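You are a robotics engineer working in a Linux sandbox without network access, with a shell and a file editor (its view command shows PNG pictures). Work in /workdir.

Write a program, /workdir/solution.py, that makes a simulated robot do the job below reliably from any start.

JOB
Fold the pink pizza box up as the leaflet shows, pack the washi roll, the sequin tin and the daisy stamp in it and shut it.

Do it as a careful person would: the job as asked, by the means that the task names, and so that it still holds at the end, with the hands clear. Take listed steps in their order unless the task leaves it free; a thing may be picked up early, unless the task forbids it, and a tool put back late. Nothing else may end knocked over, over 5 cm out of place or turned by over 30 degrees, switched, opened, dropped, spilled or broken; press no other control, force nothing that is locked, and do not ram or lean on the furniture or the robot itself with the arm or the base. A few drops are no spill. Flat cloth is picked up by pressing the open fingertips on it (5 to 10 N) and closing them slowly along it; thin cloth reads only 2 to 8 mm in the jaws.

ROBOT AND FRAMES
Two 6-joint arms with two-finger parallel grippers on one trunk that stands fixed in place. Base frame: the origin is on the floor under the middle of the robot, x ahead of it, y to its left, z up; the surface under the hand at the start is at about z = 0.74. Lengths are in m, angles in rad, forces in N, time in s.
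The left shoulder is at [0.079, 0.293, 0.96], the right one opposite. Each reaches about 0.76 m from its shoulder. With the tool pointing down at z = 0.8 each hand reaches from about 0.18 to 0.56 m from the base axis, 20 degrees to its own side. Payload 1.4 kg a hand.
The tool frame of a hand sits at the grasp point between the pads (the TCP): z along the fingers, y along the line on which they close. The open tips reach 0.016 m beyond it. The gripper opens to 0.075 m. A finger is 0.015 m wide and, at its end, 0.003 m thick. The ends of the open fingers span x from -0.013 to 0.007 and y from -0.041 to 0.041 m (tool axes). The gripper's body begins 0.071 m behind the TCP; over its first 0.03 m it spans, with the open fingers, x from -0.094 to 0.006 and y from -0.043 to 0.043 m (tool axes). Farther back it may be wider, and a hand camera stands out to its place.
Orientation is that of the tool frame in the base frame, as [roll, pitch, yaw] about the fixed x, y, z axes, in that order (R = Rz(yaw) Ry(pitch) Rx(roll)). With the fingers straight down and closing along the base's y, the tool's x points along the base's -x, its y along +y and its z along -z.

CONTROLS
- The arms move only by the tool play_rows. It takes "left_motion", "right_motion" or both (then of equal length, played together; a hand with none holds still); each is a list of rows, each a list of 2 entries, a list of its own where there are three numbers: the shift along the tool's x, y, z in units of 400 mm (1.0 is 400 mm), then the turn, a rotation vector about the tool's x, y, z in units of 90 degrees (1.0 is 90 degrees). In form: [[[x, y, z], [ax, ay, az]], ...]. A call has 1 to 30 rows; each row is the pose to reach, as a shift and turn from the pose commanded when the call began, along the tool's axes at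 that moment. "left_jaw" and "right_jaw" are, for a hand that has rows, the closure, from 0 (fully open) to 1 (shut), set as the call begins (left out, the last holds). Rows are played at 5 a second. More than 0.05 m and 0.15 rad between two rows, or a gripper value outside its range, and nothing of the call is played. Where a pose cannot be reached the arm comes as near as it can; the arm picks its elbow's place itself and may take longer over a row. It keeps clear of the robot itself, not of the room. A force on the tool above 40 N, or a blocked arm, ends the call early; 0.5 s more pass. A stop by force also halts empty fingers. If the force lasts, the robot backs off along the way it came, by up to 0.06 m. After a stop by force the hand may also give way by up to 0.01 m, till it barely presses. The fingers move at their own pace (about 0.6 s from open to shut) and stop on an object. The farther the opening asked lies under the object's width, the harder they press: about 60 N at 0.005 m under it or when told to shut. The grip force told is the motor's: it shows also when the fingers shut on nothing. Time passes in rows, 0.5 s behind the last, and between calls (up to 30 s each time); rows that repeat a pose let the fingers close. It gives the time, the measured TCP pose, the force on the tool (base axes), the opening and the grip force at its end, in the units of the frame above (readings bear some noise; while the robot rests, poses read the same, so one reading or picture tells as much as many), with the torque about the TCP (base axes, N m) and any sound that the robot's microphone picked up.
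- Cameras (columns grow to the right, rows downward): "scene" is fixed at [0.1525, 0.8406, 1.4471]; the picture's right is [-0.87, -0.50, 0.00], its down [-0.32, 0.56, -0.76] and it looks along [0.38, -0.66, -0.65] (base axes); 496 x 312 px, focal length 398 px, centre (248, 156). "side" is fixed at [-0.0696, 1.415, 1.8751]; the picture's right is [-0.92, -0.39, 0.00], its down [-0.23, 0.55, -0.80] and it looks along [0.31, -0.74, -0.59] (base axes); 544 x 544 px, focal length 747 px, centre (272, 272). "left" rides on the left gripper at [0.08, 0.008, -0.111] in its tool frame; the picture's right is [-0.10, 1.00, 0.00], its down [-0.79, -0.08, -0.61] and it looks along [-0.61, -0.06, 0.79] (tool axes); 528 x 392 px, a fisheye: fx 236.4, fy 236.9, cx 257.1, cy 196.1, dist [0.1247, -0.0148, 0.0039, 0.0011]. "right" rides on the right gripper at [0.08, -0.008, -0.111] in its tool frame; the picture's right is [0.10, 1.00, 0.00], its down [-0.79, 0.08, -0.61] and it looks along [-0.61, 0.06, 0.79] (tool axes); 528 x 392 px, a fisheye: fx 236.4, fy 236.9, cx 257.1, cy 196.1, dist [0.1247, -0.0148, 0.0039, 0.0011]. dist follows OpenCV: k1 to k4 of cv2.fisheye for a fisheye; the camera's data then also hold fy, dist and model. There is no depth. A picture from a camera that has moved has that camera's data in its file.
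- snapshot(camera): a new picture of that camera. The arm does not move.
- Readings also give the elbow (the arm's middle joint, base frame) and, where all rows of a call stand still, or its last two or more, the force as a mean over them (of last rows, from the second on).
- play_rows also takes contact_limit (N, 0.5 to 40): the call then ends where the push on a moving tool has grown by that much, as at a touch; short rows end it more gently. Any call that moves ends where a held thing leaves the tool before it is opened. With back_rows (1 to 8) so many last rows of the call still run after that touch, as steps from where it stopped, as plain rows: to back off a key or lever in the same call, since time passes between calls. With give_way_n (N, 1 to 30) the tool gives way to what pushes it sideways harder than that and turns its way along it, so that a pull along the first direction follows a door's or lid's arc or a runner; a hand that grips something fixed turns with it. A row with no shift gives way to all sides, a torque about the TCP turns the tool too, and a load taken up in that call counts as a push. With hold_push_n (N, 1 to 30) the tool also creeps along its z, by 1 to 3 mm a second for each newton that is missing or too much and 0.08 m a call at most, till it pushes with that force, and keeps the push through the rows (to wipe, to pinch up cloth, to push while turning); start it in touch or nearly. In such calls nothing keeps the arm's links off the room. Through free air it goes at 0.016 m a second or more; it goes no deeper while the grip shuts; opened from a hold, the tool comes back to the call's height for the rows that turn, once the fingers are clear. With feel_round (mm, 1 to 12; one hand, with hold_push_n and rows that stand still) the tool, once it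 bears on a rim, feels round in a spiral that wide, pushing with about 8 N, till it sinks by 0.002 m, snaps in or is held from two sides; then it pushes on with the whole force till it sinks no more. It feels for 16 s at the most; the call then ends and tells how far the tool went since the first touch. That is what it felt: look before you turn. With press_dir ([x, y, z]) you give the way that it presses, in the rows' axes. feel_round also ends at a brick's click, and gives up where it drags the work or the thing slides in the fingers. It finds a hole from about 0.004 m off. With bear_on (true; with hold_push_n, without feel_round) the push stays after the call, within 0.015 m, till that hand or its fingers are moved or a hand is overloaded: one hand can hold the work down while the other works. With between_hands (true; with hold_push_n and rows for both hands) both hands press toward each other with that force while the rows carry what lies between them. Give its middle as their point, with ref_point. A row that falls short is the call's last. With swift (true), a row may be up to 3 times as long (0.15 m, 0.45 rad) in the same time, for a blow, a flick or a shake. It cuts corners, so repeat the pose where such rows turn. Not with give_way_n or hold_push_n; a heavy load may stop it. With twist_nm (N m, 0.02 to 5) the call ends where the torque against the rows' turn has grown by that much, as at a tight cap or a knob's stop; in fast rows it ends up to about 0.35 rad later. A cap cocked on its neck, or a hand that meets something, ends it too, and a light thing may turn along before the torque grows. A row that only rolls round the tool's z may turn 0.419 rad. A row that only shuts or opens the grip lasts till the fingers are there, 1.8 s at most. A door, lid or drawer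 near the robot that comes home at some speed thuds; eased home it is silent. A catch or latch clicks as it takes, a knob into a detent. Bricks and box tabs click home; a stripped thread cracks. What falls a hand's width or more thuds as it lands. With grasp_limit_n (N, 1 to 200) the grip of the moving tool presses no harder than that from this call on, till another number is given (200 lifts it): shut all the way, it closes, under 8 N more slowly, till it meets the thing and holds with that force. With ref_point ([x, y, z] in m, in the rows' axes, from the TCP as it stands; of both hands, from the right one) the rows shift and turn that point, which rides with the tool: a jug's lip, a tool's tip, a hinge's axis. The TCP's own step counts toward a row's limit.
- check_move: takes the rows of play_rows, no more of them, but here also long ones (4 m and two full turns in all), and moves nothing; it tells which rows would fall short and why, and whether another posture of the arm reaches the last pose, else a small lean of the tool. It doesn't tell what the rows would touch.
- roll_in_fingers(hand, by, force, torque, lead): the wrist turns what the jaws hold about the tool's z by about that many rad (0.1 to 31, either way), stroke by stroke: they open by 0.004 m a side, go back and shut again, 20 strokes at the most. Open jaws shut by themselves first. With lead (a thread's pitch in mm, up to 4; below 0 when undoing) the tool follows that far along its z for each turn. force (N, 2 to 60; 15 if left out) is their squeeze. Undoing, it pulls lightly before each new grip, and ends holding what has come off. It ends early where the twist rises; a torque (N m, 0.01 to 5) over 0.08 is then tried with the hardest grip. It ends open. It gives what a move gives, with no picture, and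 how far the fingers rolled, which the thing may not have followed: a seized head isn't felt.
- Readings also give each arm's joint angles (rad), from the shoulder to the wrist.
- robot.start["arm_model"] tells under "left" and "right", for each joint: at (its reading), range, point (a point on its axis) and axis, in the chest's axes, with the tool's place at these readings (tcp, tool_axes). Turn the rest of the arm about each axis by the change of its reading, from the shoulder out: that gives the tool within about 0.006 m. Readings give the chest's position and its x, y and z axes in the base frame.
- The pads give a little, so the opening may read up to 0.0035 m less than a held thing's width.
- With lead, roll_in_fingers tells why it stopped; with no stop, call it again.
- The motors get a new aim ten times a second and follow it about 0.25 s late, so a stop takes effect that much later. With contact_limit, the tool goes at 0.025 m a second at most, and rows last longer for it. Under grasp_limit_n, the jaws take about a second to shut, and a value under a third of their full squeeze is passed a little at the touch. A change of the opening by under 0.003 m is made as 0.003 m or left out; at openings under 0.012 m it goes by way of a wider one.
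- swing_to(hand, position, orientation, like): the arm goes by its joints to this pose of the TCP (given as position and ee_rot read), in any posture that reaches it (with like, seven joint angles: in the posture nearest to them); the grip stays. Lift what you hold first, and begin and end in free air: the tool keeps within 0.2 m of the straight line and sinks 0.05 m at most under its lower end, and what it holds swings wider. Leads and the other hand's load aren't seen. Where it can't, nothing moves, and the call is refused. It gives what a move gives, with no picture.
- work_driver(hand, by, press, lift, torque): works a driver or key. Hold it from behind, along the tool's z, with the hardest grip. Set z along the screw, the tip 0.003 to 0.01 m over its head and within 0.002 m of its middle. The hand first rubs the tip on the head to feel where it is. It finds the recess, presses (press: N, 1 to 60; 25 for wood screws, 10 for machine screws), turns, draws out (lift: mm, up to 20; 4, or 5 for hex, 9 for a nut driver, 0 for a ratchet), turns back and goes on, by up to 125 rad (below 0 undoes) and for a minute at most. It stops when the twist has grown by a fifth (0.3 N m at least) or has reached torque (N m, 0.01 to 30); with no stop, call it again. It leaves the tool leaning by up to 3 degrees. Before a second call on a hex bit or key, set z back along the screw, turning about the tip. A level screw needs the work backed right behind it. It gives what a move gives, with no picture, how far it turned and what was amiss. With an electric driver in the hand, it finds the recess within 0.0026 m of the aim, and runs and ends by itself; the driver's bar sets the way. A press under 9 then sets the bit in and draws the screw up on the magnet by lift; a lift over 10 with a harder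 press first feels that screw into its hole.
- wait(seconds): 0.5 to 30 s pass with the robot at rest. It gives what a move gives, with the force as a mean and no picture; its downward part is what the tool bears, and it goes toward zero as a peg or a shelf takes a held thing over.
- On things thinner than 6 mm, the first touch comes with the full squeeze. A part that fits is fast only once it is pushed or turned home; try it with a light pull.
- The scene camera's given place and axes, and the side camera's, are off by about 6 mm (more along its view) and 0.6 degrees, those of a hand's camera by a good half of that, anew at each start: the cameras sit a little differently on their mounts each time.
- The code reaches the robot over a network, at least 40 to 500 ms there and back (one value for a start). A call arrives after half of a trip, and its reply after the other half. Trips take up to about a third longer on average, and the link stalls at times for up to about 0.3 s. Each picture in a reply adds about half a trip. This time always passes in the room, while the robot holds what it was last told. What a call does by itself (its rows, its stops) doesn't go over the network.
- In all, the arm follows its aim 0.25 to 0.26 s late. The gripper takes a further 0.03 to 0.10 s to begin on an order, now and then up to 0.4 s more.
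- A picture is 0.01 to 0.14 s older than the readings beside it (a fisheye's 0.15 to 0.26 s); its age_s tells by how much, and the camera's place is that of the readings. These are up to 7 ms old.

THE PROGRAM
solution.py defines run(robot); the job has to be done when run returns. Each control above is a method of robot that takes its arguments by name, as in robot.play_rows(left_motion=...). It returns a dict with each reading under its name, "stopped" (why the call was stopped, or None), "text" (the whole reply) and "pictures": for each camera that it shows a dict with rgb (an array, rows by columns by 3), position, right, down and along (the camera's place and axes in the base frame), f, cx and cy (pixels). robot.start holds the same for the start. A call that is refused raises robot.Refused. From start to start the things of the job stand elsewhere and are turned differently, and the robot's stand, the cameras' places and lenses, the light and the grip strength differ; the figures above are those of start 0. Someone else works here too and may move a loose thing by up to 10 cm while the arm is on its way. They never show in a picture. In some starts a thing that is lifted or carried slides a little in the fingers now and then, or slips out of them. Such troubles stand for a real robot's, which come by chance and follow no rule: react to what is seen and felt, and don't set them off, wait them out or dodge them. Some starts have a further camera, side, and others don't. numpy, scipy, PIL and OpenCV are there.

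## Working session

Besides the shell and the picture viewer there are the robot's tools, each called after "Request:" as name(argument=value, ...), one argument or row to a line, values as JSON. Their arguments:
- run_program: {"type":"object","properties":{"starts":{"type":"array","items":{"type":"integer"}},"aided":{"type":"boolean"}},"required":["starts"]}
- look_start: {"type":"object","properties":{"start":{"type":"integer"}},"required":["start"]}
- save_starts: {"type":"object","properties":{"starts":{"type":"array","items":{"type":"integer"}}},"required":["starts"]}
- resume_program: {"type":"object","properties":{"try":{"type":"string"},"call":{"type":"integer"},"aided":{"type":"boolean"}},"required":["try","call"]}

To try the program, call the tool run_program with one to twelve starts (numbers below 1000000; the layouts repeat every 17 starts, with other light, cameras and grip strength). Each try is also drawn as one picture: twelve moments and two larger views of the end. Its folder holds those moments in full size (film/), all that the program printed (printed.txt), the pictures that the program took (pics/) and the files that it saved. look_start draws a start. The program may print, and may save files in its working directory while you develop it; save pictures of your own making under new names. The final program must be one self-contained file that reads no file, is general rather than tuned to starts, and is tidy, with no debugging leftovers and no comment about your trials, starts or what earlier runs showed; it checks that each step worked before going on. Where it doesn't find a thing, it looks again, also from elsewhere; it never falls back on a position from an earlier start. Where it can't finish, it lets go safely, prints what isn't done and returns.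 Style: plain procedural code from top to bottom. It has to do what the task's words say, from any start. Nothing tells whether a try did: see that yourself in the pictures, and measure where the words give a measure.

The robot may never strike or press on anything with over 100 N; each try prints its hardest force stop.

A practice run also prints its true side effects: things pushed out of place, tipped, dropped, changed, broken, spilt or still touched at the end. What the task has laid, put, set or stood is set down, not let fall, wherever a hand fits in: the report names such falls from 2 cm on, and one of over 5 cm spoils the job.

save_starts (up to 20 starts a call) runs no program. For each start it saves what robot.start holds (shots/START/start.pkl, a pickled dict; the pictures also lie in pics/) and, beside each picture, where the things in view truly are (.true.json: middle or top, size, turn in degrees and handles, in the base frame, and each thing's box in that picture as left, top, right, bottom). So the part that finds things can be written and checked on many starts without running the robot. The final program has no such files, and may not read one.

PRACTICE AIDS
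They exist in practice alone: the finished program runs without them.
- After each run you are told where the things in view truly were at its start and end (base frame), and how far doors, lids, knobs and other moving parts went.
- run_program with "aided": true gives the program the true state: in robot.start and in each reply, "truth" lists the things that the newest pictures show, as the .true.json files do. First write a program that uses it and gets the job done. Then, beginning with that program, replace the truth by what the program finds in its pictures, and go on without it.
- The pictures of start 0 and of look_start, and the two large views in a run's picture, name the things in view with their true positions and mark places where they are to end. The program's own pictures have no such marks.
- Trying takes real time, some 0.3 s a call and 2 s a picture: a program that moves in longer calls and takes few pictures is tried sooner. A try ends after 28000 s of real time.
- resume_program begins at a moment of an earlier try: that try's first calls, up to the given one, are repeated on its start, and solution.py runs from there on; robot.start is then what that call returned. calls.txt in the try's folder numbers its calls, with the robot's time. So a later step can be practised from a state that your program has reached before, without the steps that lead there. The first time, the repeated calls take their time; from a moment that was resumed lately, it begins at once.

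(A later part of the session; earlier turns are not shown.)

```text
truly, parts that move: pink pizza box right back ear turns from 90 (shut) to 0 (open) degrees: 0 at the start, -13.2 to 148.2 on the way, 89.6 at the end; pink pizza box right side turns from 90 (shut) to 0 (open) degrees: -0 at the start, -0.1 to 142.5 on the way, 89.2 at the end; pink pizza box right front ear turns from 90 (shut) to 0 (open) degrees: -0 at the start, -13 to 148.1 on the way, 89.6 at the end; pink pizza box right lid wing turns from 90 (shut) to 0 (open) degrees: 0 at the start, 0 to 152.2 on the way, 90.1 at the end; pink pizza box back wall turns from 90 (shut) to 0 (open) degrees: -0 at the start, -1.1 to 90.5 on the way, 89.8 at the end; pink pizza box lid turns from 90 (shut) to 0 (open) degrees: 0 at the start, -1.2 to 90.8 on the way, 90.8 at the end; pink pizza box front wall turns from 90 (shut) to 0 (open) degrees: -0 at the start, -0.1 to 91.1 on the way, 89.4 at the end; pink pizza box wall top turns from 90 (shut) to 0 (open) degrees: -0 at the start, -0.3 to 97.5 on the way, 87.4 at the end
all steps done | retries: 0

start 49: the program ran to its end; ended at 1214 s after 461 calls; force stops 0; side effects: none; picture: runs/098_start49/film.png
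truly, at the start (base frame, m): pink pizza box middle [0.452, 0.18, 0.741], turned -19.0 degrees; washi roll middle [0.454, -0.085, 0.752], turned -117.0 degrees; pink pizza box inside top [0.453, 0.181, 0.743], turned -19.0 degrees; sequin tin middle [0.507, -0.139, 0.752], turned -105.0 degrees; daisy stamp middle [0.58, -0.155, 0.753], turned -125.0 degrees; pink pizza box left front ear middle [0.326, 0.123, 0.741], turned to -0.0 degrees (shut 90.0, open 0.0); pink pizza box wall top middle [0.413, 0.066, 0.741], turned to -0.0 degrees (shut 90.0, open 0.0); pink pizza box inner wall middle [0.404, 0.04, 0.741], turned to 0.0 degrees (shut 90.0, open 0.0); pink pizza box front wall middle [0.422, 0.092, 0.741], turned to -0.0 degrees (shut 90.0, open 0.0); pink pizza box left side middle [0.357, 0.213, 0.741], turned to -0.0 degrees (shut 90.0, open 0.0); goods tray middle [0.512, -0.129, 0.746], turned -117.0 degrees; pink pizza box right front ear middle [0.516, 0.057, 0.741], turned to -0.0 degrees (shut 90.0, open 0.0); pink pizza box left back ear middle [0.388, 0.3, 0.741], turned to 0.0 degrees (shut 90.0, open 0.0); pink pizza box right side middle [0.547, 0.146, 0.741], turned to -0.0 degrees (shut 90.0, open 0.0); pink pizza box back wall middle [0.483, 0.268, 0.741], turned to -0.0 degrees (shut 90.0, open 0.0); pink pizza box right back ear middle [0.578, 0.234, 0.741], turned to 0.0 degrees (shut 90.0, open 0.0)
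truly, at the end (base frame, m): pink pizza box middle [0.406, 0.169, 0.741], turned 8.0 degrees; daisy stamp middle [0.433, 0.161, 0.752], turned -171.0 degrees; pink pizza box left front ear middle [0.368, 0.097, 0.766], turned to 89.6 degrees (shut 90.0, open 0.0); pink pizza box left back ear middle [0.347, 0.227, 0.766], turned to 89.4 degrees (shut 90.0, open 0.0); pink pizza box back wall middle [0.395, 0.238, 0.766], turned to 87.2 degrees (shut 90.0, open 0.0); pink pizza box wall top middle [0.415, 0.104, 0.79], turned to 88.7 degrees (shut 90.0, open 0.0); pink pizza box front wall middle [0.416, 0.1, 0.766], turned to 89.4 degrees (shut 90.0, open 0.0); pink pizza box lid flap middle [0.414, 0.112, 0.772], turned to 87.8 degrees (shut 90.0, open 0.0); pink pizza box inner wall middle [0.415, 0.107, 0.766], turned to 90.4 degrees (shut 90.0, open 0.0); pink pizza box left side middle [0.33, 0.158, 0.766], turned to 89.2 degrees (shut 90.0, open 0.0); pink pizza box left lid wing middle [0.333, 0.162, 0.773], turned to 88.3 degrees (shut 90.0, open 0.0); pink pizza box lid middle [0.405, 0.176, 0.791], turned to 91.6 degrees (shut 90.0, open 0.0); pink pizza box right front ear middle [0.462, 0.111, 0.766], turned to 89.6 degrees (shut 90.0, open 0.0); goods tray middle [0.512, -0.123, 0.746], turned -117.0 degrees; pink pizza box right lid wing middle [0.476, 0.183, 0.773], turned to 90.4 degrees (shut 90.0, open 0.0); pink pizza box right side middle [0.482, 0.18, 0.766], turned to 89.2 degrees (shut 90.0, open 0.0)
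truly, parts that move: pink pizza box left front ear turns from 90 (shut) to 0 (open) degrees: -0 at the start, -12.2 to 148 on the way, 89.6 at the end; pink pizza box wall top turns from 90 (shut) to 0 (open) degrees: -0 at the start, -0.3 to 97.8 on the way, 88.7 at the end; pink pizza box inner wall turns from 90 (shut) to 0 (open) degrees: 0 at the start, 0 to 107.7 on the way, 90.4 at the end; pink pizza box front wall turns from 90 (shut) to 0 (open) degrees: -0 at the start, -1.7 to 91.2 on the way, 89.4 at the end; pink pizza box left side turns from 90 (shut) to 0 (open) degrees: -0 at the start, -0.1 to 142.2 on the way, 89.2 at the end; pink pizza box right front ear turns from 90 (shut) to 0 (open) degrees: -0 at the start, -11.5 to 147.6 on the way, 89.6 at the end; pink pizza box left back ear turns from 90 (shut) to 0 (open) degrees: 0 at the start, -12.5 to 148.4 on the way, 89.4 at the end; pink pizza box right side turns from 90 (shut) to 0 (open) degrees: -0 at the start, -0.1 to 141.8 on the way, 89.2 at the end
all steps done | retries: 0

start 50: the program ran to its end; ended at 1180 s after 439 calls; force stops 0; side effects: none; picture: runs/098_start50/film.png
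truly, at the start (base frame, m): pink pizza box middle [0.401, 0.193, 0.741], turned -96.0 degrees; washi roll middle [0.477, -0.074, 0.752], turned -171.0 degrees; pink pizza box inside top [0.403, 0.193, 0.743], turned -96.0 degrees; sequin tin middle [0.465, -0.149, 0.752], turned -159.0 degrees; daisy stamp middle [0.497, -0.217, 0.753], turned -179.0 degrees; pink pizza box front wall middle [0.308, 0.203, 0.741], turned to -0.0 degrees (shut 90.0, open 0.0); pink pizza box wall top middle [0.281, 0.206, 0.741], turned to -0.0 degrees (shut 90.0, open 0.0); pink pizza box inner wall middle [0.254, 0.208, 0.741], turned to 0.0 degrees (shut 90.0, open 0.0); pink pizza box right front ear middle [0.296, 0.103, 0.741], turned to -0.0 degrees (shut 90.0, open 0.0); pink pizza box left front ear middle [0.317, 0.303, 0.741], turned to -0.0 degrees (shut 90.0, open 0.0); pink pizza box right side middle [0.391, 0.093, 0.741], turned to -0.0 degrees (shut 90.0, open 0.0); pink pizza box left side middle [0.411, 0.293, 0.741], turned to -0.0 degrees (shut 90.0, open 0.0); pink pizza box back wall middle [0.494, 0.184, 0.741], turned to -0.0 degrees (shut 90.0, open 0.0); pink pizza box right back ear middle [0.483, 0.084, 0.741], turned to 0.0 degrees (shut 90.0, open 0.0); pink pizza box left back ear middle [0.503, 0.284, 0.741], turned to 0.0 degrees (shut 90.0, open 0.0); pink pizza box lid middle [0.581, 0.175, 0.741], turned to 0.0 degrees (shut 90.0, open 0.0)
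truly, at the end (base frame, m): pink pizza box middle [0.418, 0.172, 0.741], turned 9.0 degrees; pink pizza box left back ear middle [0.359, 0.23, 0.766], turned to 89.6 degrees (shut 90.0, open 0.0); pink pizza box left front ear middle [0.381, 0.1, 0.766], turned to 89.6 degrees (shut 90.0, open 0.0); pink pizza box back wall middle [0.408, 0.24, 0.766], turned to 89.9 degrees (shut 90.0, open 0.0); pink pizza box wall top middle [0.428, 0.107, 0.79], turned to 86.7 degrees (shut 90.0, open 0.0); pink pizza box front wall middle [0.429, 0.104, 0.766], turned to 89.4 degrees (shut 90.0, open 0.0); pink pizza box inner wall middle [0.428, 0.111, 0.766], turned to 92.5 degrees (shut 90.0, open 0.0); pink pizza box lid flap middle [0.427, 0.114, 0.767], turned to 88.7 degrees (shut 90.0, open 0.0); pink pizza box right back ear middle [0.458, 0.245, 0.766], turned to 89.6 degrees (shut 90.0, open 0.0); pink pizza box left side middle [0.342, 0.161, 0.766], turned to 89.3 degrees (shut 90.0, open 0.0); pink pizza box left lid wing middle [0.346, 0.164, 0.77], turned to 88.1 degrees (shut 90.0, open 0.0); pink pizza box lid middle [0.418, 0.177, 0.788], turned to 91.4 degrees (shut 90.0, open 0.0); pink pizza box right front ear middle [0.475, 0.114, 0.766], turned to 89.6 degrees (shut 90.0, open 0.0); goods tray middle [0.479, -0.15, 0.746], turned -170.0 degrees; pink pizza box right lid wing middle [0.489, 0.185, 0.77], turned to 90.6 degrees (shut 90.0, open 0.0); pink pizza box right side middle [0.494, 0.184, 0.766], turned to 89.3 degrees (shut 90.0, open 0.0)
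truly, parts that move: pink pizza box front wall turns from 90 (shut) to 0 (open) degrees: -0 at the start, -0 to 91.2 on the way, 89.4 at the end; pink pizza box wall top turns from 90 (shut) to 0 (open) degrees: -0 at the start, -0.3 to 97.6 on the way, 86.7 at the end; pink pizza box inner wall turns from 90 (shut) to 0 (open) degrees: 0 at the start, 0 to 109.1 on the way, 92.5 at the end; pink pizza box right front ear turns from 90 (shut) to 0 (open) degrees: -0 at the start, -13.2 to 148 on the way, 89.6 at the end; pink pizza box left front ear turns from 90 (shut) to 0 (open) degrees: -0 at the start, -12.1 to 148 on the way, 89.6 at the end; pink pizza box right side turns from 90 (shut) to 0 (open) degrees: -0 at the start, -0 to 142.6 on the way, 89.3 at the end; pink pizza box left side turns from 90 (shut) to 0 (open) degrees: -0 at the start, -0 to 142.1 on the way, 89.3 at the end; pink pizza box back wall turns from 90 (shut) to 0 (open) degrees: -0 at the start, -1.1 to 90.5 on the way, 89.9 at the end
all steps done | retries: 0

start 51: the program ran to its end; ended at 1203 s after 461 calls; force stops 0; side effects: none; picture: runs/098_start51/film.png
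truly, at the start (base frame, m): pink pizza box middle [0.422, 0.224, 0.741], turned -38.0 degrees; washi roll middle [0.449, -0.203, 0.752], turned 47.0 degrees; pink pizza box inside top [0.423, 0.225, 0.743], turned -38.0 degrees; sequin tin middle [0.412, -0.137, 0.752], turned 59.0 degrees; daisy stamp middle [0.346, -0.103, 0.753], turned 39.0 degrees; goods tray middle [0.404, -0.146, 0.746], turned 47.0 degrees; pink pizza box inner wall middle [0.331, 0.108, 0.741], turned to 0.0 degrees (shut 90.0, open 0.0); pink pizza box wall top middle [0.347, 0.129, 0.741], turned to -0.0 degrees (shut 90.0, open 0.0); pink pizza box left front ear middle [0.284, 0.211, 0.741], turned to -0.0 degrees (shut 90.0, open 0.0); pink pizza box front wall middle [0.364, 0.151, 0.741], turned to -0.0 degrees (shut 90.0, open 0.0); pink pizza box right front ear middle [0.442, 0.087, 0.741], turned to -0.0 degrees (shut 90.0, open 0.0); pink pizza box left side middle [0.343, 0.286, 0.741], turned to -0.0 degrees (shut 90.0, open 0.0); pink pizza box right side middle [0.501, 0.162, 0.741], turned to -0.0 degrees (shut 90.0, open 0.0); pink pizza box left back ear middle [0.4, 0.359, 0.741], turned to 0.0 degrees (shut 90.0, open 0.0); pink pizza box back wall middle [0.479, 0.298, 0.741], turned to -0.0 degrees (shut 90.0, open 0.0); pink pizza box right back ear middle [0.558, 0.235, 0.741], turned to 0.0 degrees (shut 90.0, open 0.0)
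truly, at the end (base frame, m): pink pizza box middle [0.416, 0.173, 0.741], turned 9.0 degrees; pink pizza box left front ear middle [0.38, 0.101, 0.766], turned to 89.6 degrees (shut 90.0, open 0.0); pink pizza box left back ear middle [0.357, 0.231, 0.766], turned to 89.6 degrees (shut 90.0, open 0.0); pink pizza box back wall middle [0.406, 0.242, 0.766], turned to 89.9 degrees (shut 90.0, open 0.0); pink pizza box wall top middle [0.427, 0.108, 0.79], turned to 85.2 degrees (shut 90.0, open 0.0); goods tray middle [0.408, -0.138, 0.746], turned 48.0 degrees; pink pizza box front wall middle [0.427, 0.105, 0.766], turned to 89.4 degrees (shut 90.0, open 0.0); pink pizza box inner wall middle [0.426, 0.112, 0.766], turned to 93.9 degrees (shut 90.0, open 0.0); pink pizza box lid flap middle [0.425, 0.115, 0.768], turned to 89.2 degrees (shut 90.0, open 0.0); pink pizza box left side middle [0.34, 0.162, 0.766], turned to 89.2 degrees (shut 90.0, open 0.0); pink pizza box left lid wing middle [0.344, 0.165, 0.77], turned to 87.8 degrees (shut 90.0, open 0.0); pink pizza box lid middle [0.416, 0.178, 0.789], turned to 91.0 degrees (shut 90.0, open 0.0); pink pizza box right front ear middle [0.474, 0.116, 0.766], turned to 89.6 degrees (shut 90.0, open 0.0); pink pizza box right lid wing middle [0.487, 0.187, 0.77], turned to 90.6 degrees (shut 90.0, open 0.0); pink pizza box right side middle [0.492, 0.185, 0.766], turned to 89.2 degrees (shut 90.0, open 0.0)
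truly, parts that move: pink pizza box inner wall turns from 90 (shut) to 0 (open) degrees: 0 at the start, 0 to 111 on the way, 93.9 at the end; pink pizza box wall top turns from 90 (shut) to 0 (open) degrees: -0 at the start, -0.3 to 97.8 on the way, 85.2 at the end; pink pizza box left front ear turns from 90 (shut) to 0 (open) degrees: -0 at the start, -12.8 to 148.6 on the way, 89.6 at the end; pink pizza box front wall turns from 90 (shut) to 0 (open) degrees: -0 at the start, -0.1 to 91.2 on the way, 89.4 at the end; pink pizza box right front ear turns from 90 (shut) to 0 (open) degrees: -0 at the start, -11.5 to 147.7 on the way, 89.6 at the end; pink pizza box left side turns from 90 (shut) to 0 (open) degrees: -0 at the start, -0 to 142.5 on the way, 89.2 at the end; pink pizza box right side turns from 90 (shut) to 0 (open) degrees: -0 at the start, -0.1 to 141.8 on the way, 89.2 at the end; pink pizza box left back ear turns from 90 (shut) to 0 (open) degrees: 0 at the start, -13.1 to 147.8 on the way, 89.6 at the end
all steps done | retries: 0

start 52: the program ran to its end; ended at 1397 s after 463 calls; force stops 0; side effects: none; picture: runs/098_start52/film.png
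truly, at the start (base frame, m): pink pizza box middle [0.448, 0.274, 0.741], turned -7.0 degrees; washi roll middle [0.357, -0.138, 0.752], turned -96.0 degrees; pink pizza box inside top [0.449, 0.276, 0.743], turned -7.0 degrees; sequin tin middle [0.427, -0.169, 0.752], turned -84.0 degrees; daisy stamp middle [0.5, -0.157, 0.753], turned -104.0 degrees; pink pizza box left front ear middle [0.337, 0.192, 0.741], turned to -0.0 degrees (shut 90.0, open 0.0); pink pizza box wall top middle [0.434, 0.154, 0.741], turned to -0.0 degrees (shut 90.0, open 0.0); pink pizza box front wall middle [0.437, 0.182, 0.741], turned to -0.0 degrees (shut 90.0, open 0.0); pink pizza box inner wall middle [0.431, 0.128, 0.741], turned to 0.0 degrees (shut 90.0, open 0.0); pink pizza box left side middle [0.348, 0.286, 0.741], turned to -0.0 degrees (shut 90.0, open 0.0); pink pizza box right front ear middle [0.537, 0.168, 0.741], turned to -0.0 degrees (shut 90.0, open 0.0); pink pizza box left back ear middle [0.36, 0.378, 0.741], turned to 0.0 degrees (shut 90.0, open 0.0); goods tray middle [0.428, -0.157, 0.746], turned -96.0 degrees; pink pizza box right side middle [0.548, 0.262, 0.741], turned to -0.0 degrees (shut 90.0, open 0.0); pink pizza box back wall middle [0.46, 0.367, 0.741], turned to -0.0 degrees (shut 90.0, open 0.0); pink pizza box right back ear middle [0.559, 0.354, 0.741], turned to 0.0 degrees (shut 90.0, open 0.0)
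truly, at the end (base frame, m): pink pizza box middle [0.417, 0.171, 0.741], turned 9.0 degrees; washi roll middle [0.407, 0.21, 0.751], turned -25.0 degrees; pink pizza box inside top [0.417, 0.173, 0.743], turned 9.0 degrees; sequin tin middle [0.393, 0.16, 0.751], turned 12.0 degrees; daisy stamp middle [0.446, 0.166, 0.752], turned 175.0 degrees; pink pizza box left back ear middle [0.357, 0.228, 0.766], turned to 89.4 degrees (shut 90.0, open 0.0); pink pizza box left front ear middle [0.381, 0.098, 0.766], turned to 89.6 degrees (shut 90.0, open 0.0); pink pizza box back wall middle [0.406, 0.24, 0.766], turned to 87.3 degrees (shut 90.0, open 0.0); pink pizza box wall top middle [0.428, 0.106, 0.79], turned to 87.6 degrees (shut 90.0, open 0.0); pink pizza box front wall middle [0.428, 0.103, 0.766], turned to 89.4 degrees (shut 90.0, open 0.0); pink pizza box inner wall middle [0.427, 0.11, 0.766], turned to 91.5 degrees (shut 90.0, open 0.0); pink pizza box lid flap middle [0.426, 0.114, 0.771], turned to 87.2 degrees (shut 90.0, open 0.0); pink pizza box right back ear middle [0.456, 0.244, 0.766], turned to 89.4 degrees (shut 90.0, open 0.0); goods tray middle [0.431, -0.153, 0.746], turned -96.0 degrees; pink pizza box left side middle [0.341, 0.159, 0.766], turned to 89.3 degrees (shut 90.0, open 0.0); pink pizza box left lid wing middle [0.345, 0.164, 0.772], turned to 88.4 degrees (shut 90.0, open 0.0)
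truly, parts that move: pink pizza box left front ear turns from 90 (shut) to 0 (open) degrees: -0 at the start, -12 to 148 on the way, 89.6 at the end; pink pizza box wall top turns from 90 (shut) to 0 (open) degrees: -0 at the start, -0.2 to 97.4 on the way, 87.6 at the end; pink pizza box front wall turns from 90 (shut) to 0 (open) degrees: -0 at the start, -0.3 to 91 on the way, 89.4 at the end; pink pizza box inner wall turns from 90 (shut) to 0 (open) degrees: 0 at the start, 0 to 107.7 on the way, 91.5 at the end; pink pizza box left side turns from 90 (shut) to 0 (open) degrees: -0 at the start, -0 to 142.1 on the way, 89.3 at the end; pink pizza box right front ear turns from 90 (shut) to 0 (open) degrees: -0 at the start, -12.6 to 148 on the way, 89.6 at the end; pink pizza box left back ear turns from 90 (shut) to 0 (open) degrees: 0 at the start, -12.3 to 148.1 on the way, 89.4 at the end; pink pizza box right side turns from 90 (shut) to 0 (open) degrees: -0 at the start, -0 to 142.3 on the way, 89.3 at the end
all steps done | retries: 0

start 53: the program ran to its end; ended at 1300 s after 513 calls; force stops 0; side effects: none; picture: runs/098_start53/film.png
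truly, at the start (base frame, m): pink pizza box middle [0.424, 0.111, 0.741], turned 28.0 degrees; washi roll middle [0.486, -0.208, 0.752], turned 128.0 degrees; pink pizza box inside top [0.423, 0.112, 0.743], turned 28.0 degrees; sequin tin middle [0.414, -0.234, 0.752], turned 140.0 degrees; daisy stamp middle [0.37, -0.294, 0.753], turned 120.0 degrees; pink pizza box left side middle [0.335, 0.064, 0.741], turned to -0.0 degrees (shut 90.0, open 0.0); pink pizza box left back ear middle [0.292, 0.146, 0.741], turned to 0.0 degrees (shut 90.0, open 0.0); pink pizza box left front ear middle [0.379, -0.02, 0.741], turned to -0.0 degrees (shut 90.0, open 0.0); goods tray middle [0.422, -0.243, 0.746], turned 128.0 degrees; pink pizza box back wall middle [0.38, 0.193, 0.741], turned to -0.0 degrees (shut 90.0, open 0.0); pink pizza box left lid wing middle [0.258, 0.232, 0.741], turned to 0.0 degrees (shut 90.0, open 0.0); pink pizza box front wall middle [0.467, 0.028, 0.741], turned to -0.0 degrees (shut 90.0, open 0.0); pink pizza box wall top middle [0.48, 0.004, 0.741], turned to -0.0 degrees (shut 90.0, open 0.0); pink pizza box lid middle [0.339, 0.271, 0.741], turned to 0.0 degrees (shut 90.0, open 0.0); pink pizza box inner wall middle [0.492, -0.02, 0.741], turned to 0.0 degrees (shut 90.0, open 0.0); pink pizza box right side middle [0.513, 0.157, 0.741], turned to -0.0 degrees (shut 90.0, open 0.0)
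truly, at the end (base frame, m): pink pizza box middle [0.42, 0.171, 0.741], turned 9.0 degrees; washi roll middle [0.41, 0.207, 0.751], turned -145.0 degrees; sequin tin middle [0.392, 0.159, 0.751], turned -114.0 degrees; daisy stamp middle [0.451, 0.163, 0.752], turned 176.0 degrees; pink pizza box left back ear middle [0.36, 0.228, 0.766], turned to 89.6 degrees (shut 90.0, open 0.0); pink pizza box left front ear middle [0.384, 0.098, 0.766], turned to 89.6 degrees (shut 90.0, open 0.0); pink pizza box back wall middle [0.409, 0.24, 0.766], turned to 89.8 degrees (shut 90.0, open 0.0); pink pizza box wall top middle [0.431, 0.106, 0.79], turned to 86.9 degrees (shut 90.0, open 0.0); pink pizza box front wall middle [0.432, 0.103, 0.766], turned to 89.4 degrees (shut 90.0, open 0.0); pink pizza box inner wall middle [0.431, 0.11, 0.766], turned to 92.2 degrees (shut 90.0, open 0.0); pink pizza box lid flap middle [0.43, 0.113, 0.768], turned to 89.0 degrees (shut 90.0, open 0.0); pink pizza box lid middle [0.42, 0.176, 0.788], turned to 91.1 degrees (shut 90.0, open 0.0); pink pizza box left side middle [0.345, 0.159, 0.766], turned to 89.3 degrees (shut 90.0, open 0.0); pink pizza box left lid wing middle [0.349, 0.162, 0.77], turned to 89.2 degrees (shut 90.0, open 0.0); pink pizza box right front ear middle [0.478, 0.114, 0.766], turned to 89.6 degrees (shut 90.0, open 0.0); pink pizza box right lid wing middle [0.491, 0.186, 0.77], turned to 89.7 degrees (shut 90.0, open 0.0)
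truly, parts that move: pink pizza box left side turns from 90 (shut) to 0 (open) degrees: -0 at the start, -0 to 141.7 on the way, 89.3 at the end; pink pizza box left back ear turns from 90 (shut) to 0 (open) degrees: 0 at the start, -11.4 to 147.7 on the way, 89.6 at the end; pink pizza box left front ear turns from 90 (shut) to 0 (open) degrees: -0 at the start, -11.2 to 148.3 on the way, 89.6 at the end; pink pizza box back wall turns from 90 (shut) to 0 (open) degrees: -0 at the start, -0.8 to 90.6 on the way, 89.8 at the end; pink pizza box left lid wing turns from 90 (shut) to 0 (open) degrees: 0 at the start, -1.1 to 151.4 on the way, 89.2 at the end; pink pizza box front wall turns from 90 (shut) to 0 (open) degrees: -0 at the start, -0.1 to 91.2 on the way, 89.4 at the end; pink pizza box wall top turns from 90 (shut) to 0 (open) degrees: -0 at the start, -0.2 to 97.4 on the way, 86.9 at the end; pink pizza box lid turns from 90 (shut) to 0 (open) degrees: 0 at the start, -1.2 to 91.1 on the way, 91.1 at the end
all steps done | retries: 1

start 54: the program ran to its end; ended at 1276 s after 452 calls; force stops 0; side effects: none; picture: runs/098_start54/film.png
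truly, at the start (base frame, m): pink pizza box middle [0.443, 0.106, 0.741], turned -74.0 degrees; washi roll middle [0.613, -0.11, 0.752], turned -172.0 degrees; pink pizza box inside top [0.444, 0.106, 0.743], turned -74.0 degrees; sequin tin middle [0.599, -0.185, 0.752], turned -160.0 degrees; daisy stamp middle [0.629, -0.253, 0.753], turned -180.0 degrees; pink pizza box wall top middle [0.326, 0.073, 0.741], turned to -0.0 degrees (shut 90.0, open 0.0); pink pizza box inner wall middle [0.3, 0.066, 0.741], turned to -0.0 degrees (shut 90.0, open 0.0); pink pizza box front wall middle [0.353, 0.081, 0.741], turned to -0.0 degrees (shut 90.0, open 0.0); pink pizza box left front ear middle [0.324, 0.177, 0.741], turned to -0.0 degrees (shut 90.0, open 0.0); pink pizza box left side middle [0.416, 0.203, 0.741], turned to -0.0 degrees (shut 90.0, open 0.0); pink pizza box right front ear middle [0.378, -0.017, 0.741], turned to -0.0 degrees (shut 90.0, open 0.0); pink pizza box right side middle [0.469, 0.009, 0.741], turned to -0.0 degrees (shut 90.0, open 0.0); pink pizza box left back ear middle [0.505, 0.227, 0.741], turned to 0.0 degrees (shut 90.0, open 0.0); pink pizza box back wall middle [0.532, 0.131, 0.741], turned to -0.0 degrees (shut 90.0, open 0.0); pink pizza box right back ear middle [0.559, 0.034, 0.741], turned to 0.0 degrees (shut 90.0, open 0.0); pink pizza box lid middle [0.617, 0.154, 0.741], turned to -0.0 degrees (shut 90.0, open 0.0)
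truly, at the end (base frame, m): pink pizza box middle [0.42, 0.171, 0.741], turned 8.0 degrees; pink pizza box inside top [0.42, 0.173, 0.743], turned 8.0 degrees; daisy stamp middle [0.454, 0.162, 0.752], turned 175.0 degrees; pink pizza box left back ear middle [0.361, 0.229, 0.766], turned to 89.6 degrees (shut 90.0, open 0.0); pink pizza box left front ear middle [0.382, 0.099, 0.766], turned to 89.6 degrees (shut 90.0, open 0.0); pink pizza box back wall middle [0.41, 0.24, 0.766], turned to 89.9 degrees (shut 90.0, open 0.0); pink pizza box wall top middle [0.429, 0.106, 0.79], turned to 86.9 degrees (shut 90.0, open 0.0); pink pizza box front wall middle [0.43, 0.103, 0.766], turned to 89.4 degrees (shut 90.0, open 0.0); pink pizza box inner wall middle [0.429, 0.11, 0.766], turned to 92.3 degrees (shut 90.0, open 0.0); pink pizza box lid flap middle [0.428, 0.113, 0.767], turned to 88.8 degrees (shut 90.0, open 0.0); pink pizza box left side middle [0.344, 0.16, 0.766], turned to 89.3 degrees (shut 90.0, open 0.0); pink pizza box left lid wing middle [0.348, 0.163, 0.77], turned to 87.9 degrees (shut 90.0, open 0.0); pink pizza box lid middle [0.419, 0.176, 0.788], turned to 91.3 degrees (shut 90.0, open 0.0); pink pizza box right front ear middle [0.477, 0.113, 0.766], turned to 89.6 degrees (shut 90.0, open 0.0); pink pizza box right lid wing middle [0.491, 0.184, 0.77], turned to 90.6 degrees (shut 90.0, open 0.0); pink pizza box right side middle [0.496, 0.182, 0.766], turned to 89.3 degrees (shut 90.0, open 0.0)
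truly, parts that move: pink pizza box wall top turns from 90 (shut) to 0 (open) degrees: -0 at the start, -0.3 to 97.9 on the way, 86.9 at the end; pink pizza box inner wall turns from 90 (shut) to 0 (open) degrees: -0 at the start, -0 to 107.2 on the way, 92.3 at the end; pink pizza box front wall turns from 90 (shut) to 0 (open) degrees: -0 at the start, -1 to 91.7 on the way, 89.4 at the end; pink pizza box left front ear turns from 90 (shut) to 0 (open) degrees: -0 at the start, -12.2 to 148.3 on the way, 89.6 at the end; pink pizza box left side turns from 90 (shut) to 0 (open) degrees: -0 at the start, -0 to 142.2 on the way, 89.3 at the end; pink pizza box right front ear turns from 90 (shut) to 0 (open) degrees: -0 at the start, -12 to 148.2 on the way, 89.6 at the end; pink pizza box right side turns from 90 (shut) to 0 (open) degrees: -0 at the start, -0 to 142 on the way, 89.3 at the end; pink pizza box left back ear turns from 90 (shut) to 0 (open) degrees: 0 at the start, -12.5 to 148.2 on the way, 89.6 at the end
all steps done | retries: 0

start 55: the program ran to its end; ended at 1192 s after 458 calls; force stops 0; side effects: none; picture: runs/098_start55/film.png
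truly, at the start (base frame, m): pink pizza box middle [0.273, 0.241, 0.741], turned -45.0 degrees; washi roll middle [0.293, -0.051, 0.752], turned -103.0 degrees; pink pizza box inside top [0.274, 0.243, 0.743], turned -45.0 degrees; sequin tin middle [0.357, -0.091, 0.752], turned -91.0 degrees; daisy stamp middle [0.432, -0.088, 0.753], turned -111.0 degrees; pink pizza box back wall middle [0.339, 0.307, 0.741], turned to -0.0 degrees (shut 90.0, open 0.0); pink pizza box left side middle [0.202, 0.313, 0.741], turned to -0.0 degrees (shut 90.0, open 0.0); pink pizza box left back ear middle [0.268, 0.378, 0.741], turned to 0.0 degrees (shut 90.0, open 0.0); pink pizza box right side middle [0.344, 0.17, 0.741], turned to -0.0 degrees (shut 90.0, open 0.0); pink pizza box front wall middle [0.207, 0.176, 0.741], turned to -0.0 degrees (shut 90.0, open 0.0); pink pizza box right back ear middle [0.41, 0.236, 0.741], turned to 0.0 degrees (shut 90.0, open 0.0); pink pizza box lid middle [0.401, 0.37, 0.741], turned to 0.0 degrees (shut 90.0, open 0.0); pink pizza box wall top middle [0.188, 0.156, 0.741], turned to -0.0 degrees (shut 90.0, open 0.0); pink pizza box left front ear middle [0.135, 0.245, 0.741], turned to -0.0 degrees (shut 90.0, open 0.0); pink pizza box left lid wing middle [0.34, 0.435, 0.741], turned to 0.0 degrees (shut 90.0, open 0.0); pink pizza box right front ear middle [0.277, 0.103, 0.741], turned to -0.0 degrees (shut 90.0, open 0.0)
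truly, at the end (base frame, m): pink pizza box middle [0.422, 0.168, 0.741], turned 9.0 degrees; pink pizza box inside top [0.422, 0.169, 0.743], turned 9.0 degrees; daisy stamp middle [0.452, 0.16, 0.752], turned 174.0 degrees; goods tray middle [0.366, -0.081, 0.746], turned -103.0 degrees; pink pizza box left back ear middle [0.363, 0.225, 0.766], turned to 89.6 degrees (shut 90.0, open 0.0); pink pizza box left front ear middle [0.385, 0.095, 0.766], turned to 89.6 degrees (shut 90.0, open 0.0); pink pizza box back wall middle [0.412, 0.236, 0.766], turned to 89.9 degrees (shut 90.0, open 0.0); pink pizza box wall top middle [0.432, 0.102, 0.79], turned to 85.6 degrees (shut 90.0, open 0.0); pink pizza box front wall middle [0.433, 0.099, 0.766], turned to 89.4 degrees (shut 90.0, open 0.0); pink pizza box inner wall middle [0.432, 0.106, 0.766], turned to 93.5 degrees (shut 90.0, open 0.0); pink pizza box right back ear middle [0.462, 0.24, 0.766], turned to 89.6 degrees (shut 90.0, open 0.0); pink pizza box lid flap middle [0.431, 0.11, 0.767], turned to 88.8 degrees (shut 90.0, open 0.0); pink pizza box left side middle [0.346, 0.156, 0.766], turned to 89.3 degrees (shut 90.0, open 0.0); pink pizza box left lid wing middle [0.35, 0.159, 0.77], turned to 89.0 degrees (shut 90.0, open 0.0); pink pizza box lid middle [0.422, 0.173, 0.788], turned to 91.4 degrees (shut 90.0, open 0.0); pink pizza box right lid wing middle [0.493, 0.181, 0.77], turned to 90.1 degrees (shut 90.0, open 0.0)
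truly, parts that move: pink pizza box back wall turns from 90 (shut) to 0 (open) degrees: -0 at the start, -0.8 to 90.5 on the way, 89.9 at the end; pink pizza box left side turns from 90 (shut) to 0 (open) degrees: -0 at the start, -0 to 141.7 on the way, 89.3 at the end; pink pizza box left back ear turns from 90 (shut) to 0 (open) degrees: 0 at the start, -11.4 to 147.6 on the way, 89.6 at the end; pink pizza box right side turns from 90 (shut) to 0 (open) degrees: -0 at the start, -0 to 142.3 on the way, 89.3 at the end; pink pizza box front wall turns from 90 (shut) to 0 (open) degrees: -0 at the start, -0.3 to 91.1 on the way, 89.4 at the end; pink pizza box right back ear turns from 90 (shut) to 0 (open) degrees: 0 at the start, -12.8 to 148.3 on the way, 89.6 at the end; pink pizza box lid turns from 90 (shut) to 0 (open) degrees: 0 at the start, -0.8 to 91.4 on the way, 91.4 at the end; pink pizza box wall top turns from 90 (shut) to 0 (open) degrees: -0 at the start, -0.2 to 97.6 on the way, 85.6 at the end
all steps done | retries: 0

start 56: the program ran to its end; ended at 1238 s after 473 calls; force stops 0; side effects: none; picture: runs/098_start56/film.png
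truly, at the start (base frame, m): pink pizza box middle [0.51, 0.081, 0.741], turned -46.0 degrees; washi roll middle [0.491, -0.198, 0.752], turned -138.0 degrees; pink pizza box inside top [0.511, 0.082, 0.743], turned -46.0 degrees; sequin tin middle [0.522, -0.267, 0.752], turned -126.0 degrees; daisy stamp middle [0.586, -0.307, 0.753], turned -146.0 degrees; pink pizza box left front ear middle [0.372, 0.088, 0.741], turned to -0.0 degrees (shut 90.0, open 0.0); pink pizza box inner wall middle [0.403, -0.021, 0.741], turned to 0.0 degrees (shut 90.0, open 0.0); pink pizza box wall top middle [0.423, -0.002, 0.741], turned to -0.0 degrees (shut 90.0, open 0.0); pink pizza box front wall middle [0.443, 0.017, 0.741], turned to -0.0 degrees (shut 90.0, open 0.0); pink pizza box left side middle [0.441, 0.154, 0.741], turned to -0.0 degrees (shut 90.0, open 0.0); goods tray middle [0.531, -0.259, 0.746], turned -138.0 degrees; pink pizza box right front ear middle [0.511, -0.057, 0.741], turned to -0.0 degrees (shut 90.0, open 0.0); pink pizza box left back ear middle [0.508, 0.218, 0.741], turned to 0.0 degrees (shut 90.0, open 0.0); pink pizza box right side middle [0.58, 0.008, 0.741], turned to -0.0 degrees (shut 90.0, open 0.0); pink pizza box back wall middle [0.578, 0.145, 0.741], turned to -0.0 degrees (shut 90.0, open 0.0); pink pizza box right back ear middle [0.647, 0.072, 0.741], turned to 0.0 degrees (shut 90.0, open 0.0)
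truly, at the end (base frame, m): pink pizza box middle [0.419, 0.176, 0.741], turned 9.0 degrees; daisy stamp middle [0.445, 0.169, 0.752], turned 176.0 degrees; pink pizza box left back ear middle [0.359, 0.233, 0.766], turned to 89.6 degrees (shut 90.0, open 0.0); pink pizza box left front ear middle [0.382, 0.103, 0.766], turned to 89.6 degrees (shut 90.0, open 0.0); pink pizza box back wall middle [0.408, 0.244, 0.766], turned to 89.8 degrees (shut 90.0, open 0.0); pink pizza box wall top middle [0.429, 0.11, 0.79], turned to 87.1 degrees (shut 90.0, open 0.0); pink pizza box front wall middle [0.429, 0.107, 0.766], turned to 89.4 degrees (shut 90.0, open 0.0); pink pizza box right back ear middle [0.458, 0.248, 0.766], turned to 89.6 degrees (shut 90.0, open 0.0); pink pizza box inner wall middle [0.428, 0.114, 0.766], turned to 92.1 degrees (shut 90.0, open 0.0); pink pizza box lid flap middle [0.428, 0.118, 0.769], turned to 89.3 degrees (shut 90.0, open 0.0); pink pizza box lid middle [0.418, 0.181, 0.789], turned to 90.8 degrees (shut 90.0, open 0.0); pink pizza box left side middle [0.343, 0.164, 0.766], turned to 89.2 degrees (shut 90.0, open 0.0); pink pizza box left lid wing middle [0.347, 0.167, 0.771], turned to 88.7 degrees (shut 90.0, open 0.0); pink pizza box right front ear middle [0.476, 0.118, 0.766], turned to 89.6 degrees (shut 90.0, open 0.0); pink pizza box right lid wing middle [0.489, 0.189, 0.771], turned to 90.0 degrees (shut 90.0, open 0.0); pink pizza box right side middle [0.494, 0.188, 0.766], turned to 89.2 degrees (shut 90.0, open 0.0)
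truly, parts that move: pink pizza box left front ear turns from 90 (shut) to 0 (open) degrees: -0 at the start, -11.5 to 148.8 on the way, 89.6 at the end; pink pizza box inner wall turns from 90 (shut) to 0 (open) degrees: 0 at the start, 0 to 107.3 on the way, 92.1 at the end; pink pizza box wall top turns from 90 (shut) to 0 (open) degrees: -0 at the start, -0.3 to 97.9 on the way, 87.1 at the end; pink pizza box front wall turns from 90 (shut) to 0 (open) degrees: -0 at the start, -0 to 91.3 on the way, 89.4 at the end; pink pizza box left side turns from 90 (shut) to 0 (open) degrees: -0 at the start, -0 to 141.9 on the way, 89.2 at the end; pink pizza box right front ear turns from 90 (shut) to 0 (open) degrees: -0 at the start, -11.7 to 147.7 on the way, 89.6 at the end; pink pizza box left back ear turns from 90 (shut) to 0 (open) degrees: 0 at the start, -11.8 to 148 on the way, 89.6 at the end; pink pizza box right side turns from 90 (shut) to 0 (open) degrees: -0 at the start, -0 to 141.9 on the way, 89.2 at the end
all steps done | retries: 0

start 57: the program ran to its end; ended at 1295 s after 470 calls; force stops 0; side effects: none; picture: runs/098_start57/film.png
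truly, at the start (base frame, m): pink pizza box middle [0.466, 0.123, 0.741], turned -88.0 degrees; washi roll middle [0.392, -0.301, 0.752], turned -34.0 degrees; pink pizza box inside top [0.467, 0.123, 0.743], turned -88.0 degrees; sequin tin middle [0.453, -0.255, 0.752], turned -22.0 degrees; daisy stamp middle [0.477, -0.185, 0.753], turned -42.0 degrees; goods tray middle [0.443, -0.249, 0.746], turned -34.0 degrees; pink pizza box inner wall middle [0.318, 0.117, 0.741], turned to 0.0 degrees (shut 90.0, open 0.0); pink pizza box wall top middle [0.345, 0.118, 0.741], turned to -0.0 degrees (shut 90.0, open 0.0); pink pizza box front wall middle [0.373, 0.119, 0.741], turned to -0.0 degrees (shut 90.0, open 0.0); pink pizza box right front ear middle [0.375, 0.019, 0.741], turned to -0.0 degrees (shut 90.0, open 0.0); pink pizza box left front ear middle [0.367, 0.22, 0.741], turned to -0.0 degrees (shut 90.0, open 0.0); pink pizza box right side middle [0.47, 0.023, 0.741], turned to -0.0 degrees (shut 90.0, open 0.0); pink pizza box left side middle [0.462, 0.224, 0.741], turned to -0.0 degrees (shut 90.0, open 0.0); pink pizza box back wall middle [0.559, 0.127, 0.741], turned to -0.0 degrees (shut 90.0, open 0.0); pink pizza box right back ear middle [0.563, 0.027, 0.741], turned to 0.0 degrees (shut 90.0, open 0.0); pink pizza box left back ear middle [0.554, 0.228, 0.741], turned to 0.0 degrees (shut 90.0, open 0.0)
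truly, at the end (base frame, m): pink pizza box middle [0.42, 0.166, 0.741], turned 8.0 degrees; pink pizza box inside top [0.42, 0.168, 0.743], turned 8.0 degrees; sequin tin middle [0.389, 0.159, 0.751], turned 86.0 degrees; daisy stamp middle [0.451, 0.166, 0.752], turned 83.0 degrees; pink pizza box left front ear middle [0.383, 0.094, 0.766], turned to 89.6 degrees (shut 90.0, open 0.0); pink pizza box left back ear middle [0.361, 0.224, 0.766], turned to 89.4 degrees (shut 90.0, open 0.0); pink pizza box back wall middle [0.41, 0.236, 0.766], turned to 87.3 degrees (shut 90.0, open 0.0); pink pizza box wall top middle [0.43, 0.101, 0.79], turned to 87.2 degrees (shut 90.0, open 0.0); pink pizza box front wall middle [0.43, 0.098, 0.766], turned to 89.4 degrees (shut 90.0, open 0.0); pink pizza box inner wall middle [0.429, 0.105, 0.766], turned to 91.9 degrees (shut 90.0, open 0.0); pink pizza box lid flap middle [0.428, 0.109, 0.771], turned to 87.2 degrees (shut 90.0, open 0.0); pink pizza box left side middle [0.344, 0.155, 0.766], turned to 89.3 degrees (shut 90.0, open 0.0); pink pizza box left lid wing middle [0.348, 0.16, 0.772], turned to 88.4 degrees (shut 90.0, open 0.0); pink pizza box lid middle [0.419, 0.173, 0.79], turned to 92.4 degrees (shut 90.0, open 0.0); pink pizza box right front ear middle [0.477, 0.108, 0.766], turned to 89.6 degrees (shut 90.0, open 0.0); pink pizza box right lid wing middle [0.491, 0.181, 0.772], turned to 90.0 degrees (shut 90.0, open 0.0)
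truly, parts that move: pink pizza box inner wall turns from 90 (shut) to 0 (open) degrees: 0 at the start, 0 to 107.7 on the way, 91.9 at the end; pink pizza box wall top turns from 90 (shut) to 0 (open) degrees: -0 at the start, -0.3 to 97.5 on the way, 87.2 at the end; pink pizza box front wall turns from 90 (shut) to 0 (open) degrees: -0 at the start, -0 to 91.2 on the way, 89.4 at the end; pink pizza box right front ear turns from 90 (shut) to 0 (open) degrees: -0 at the start, -11.3 to 147.8 on the way, 89.6 at the end; pink pizza box left front ear turns from 90 (shut) to 0 (open) degrees: -0 at the start, -11.9 to 148.1 on the way, 89.6 at the end; pink pizza box right side turns from 90 (shut) to 0 (open) degrees: -0 at the start, -0 to 141.7 on the way, 89.3 at the end; pink pizza box left side turns from 90 (shut) to 0 (open) degrees: -0 at the start, -0 to 142 on the way, 89.3 at the end; pink pizza box back wall turns from 90 (shut) to 0 (open) degrees: -0 at the start, -0.9 to 90.6 on the way, 87.3 at the end
all steps done | retries: 1
```

```bash
cd /workdir && ls && ls runs | tail -15 && grep "^Tried" runs/098*/trace.txt; wc -l src/*.py
```

```text
dev
geo0.py
kin.py
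old
pics
runs
shots
solution.py
src
start0
v
096_start44
096_start45
097_start42
098_start46
098_start47
098_start48
098_start49
098_start50
098_start51
098_start52
098_start53
098_start54
098_start55
098_start56
098_start57
runs/098_start53/trace.txt:Tried to fold the left side up, but a move ended early (right hand out of reach, approached as far as the arm can: row 1 (row 1: joint 3 at its end (1 is at the shoulder); short by 0.011 m and 0.017 rad)).
runs/098_start57/trace.txt:Tried to pack the washi roll, but it didn't hold.
  160 src/10_arm.py
  132 src/20_state.py
  129 src/30_move.py
   78 src/40_box.py
  190 src/50_see.py
   51 src/60_hand.py
  139 src/62_look.py
   84 src/65_drag.py
  163 src/70_fold.py
  241 src/75_goods.py
  395 src/80_steps.py
   77 src/90_run.py
 1839 total
```

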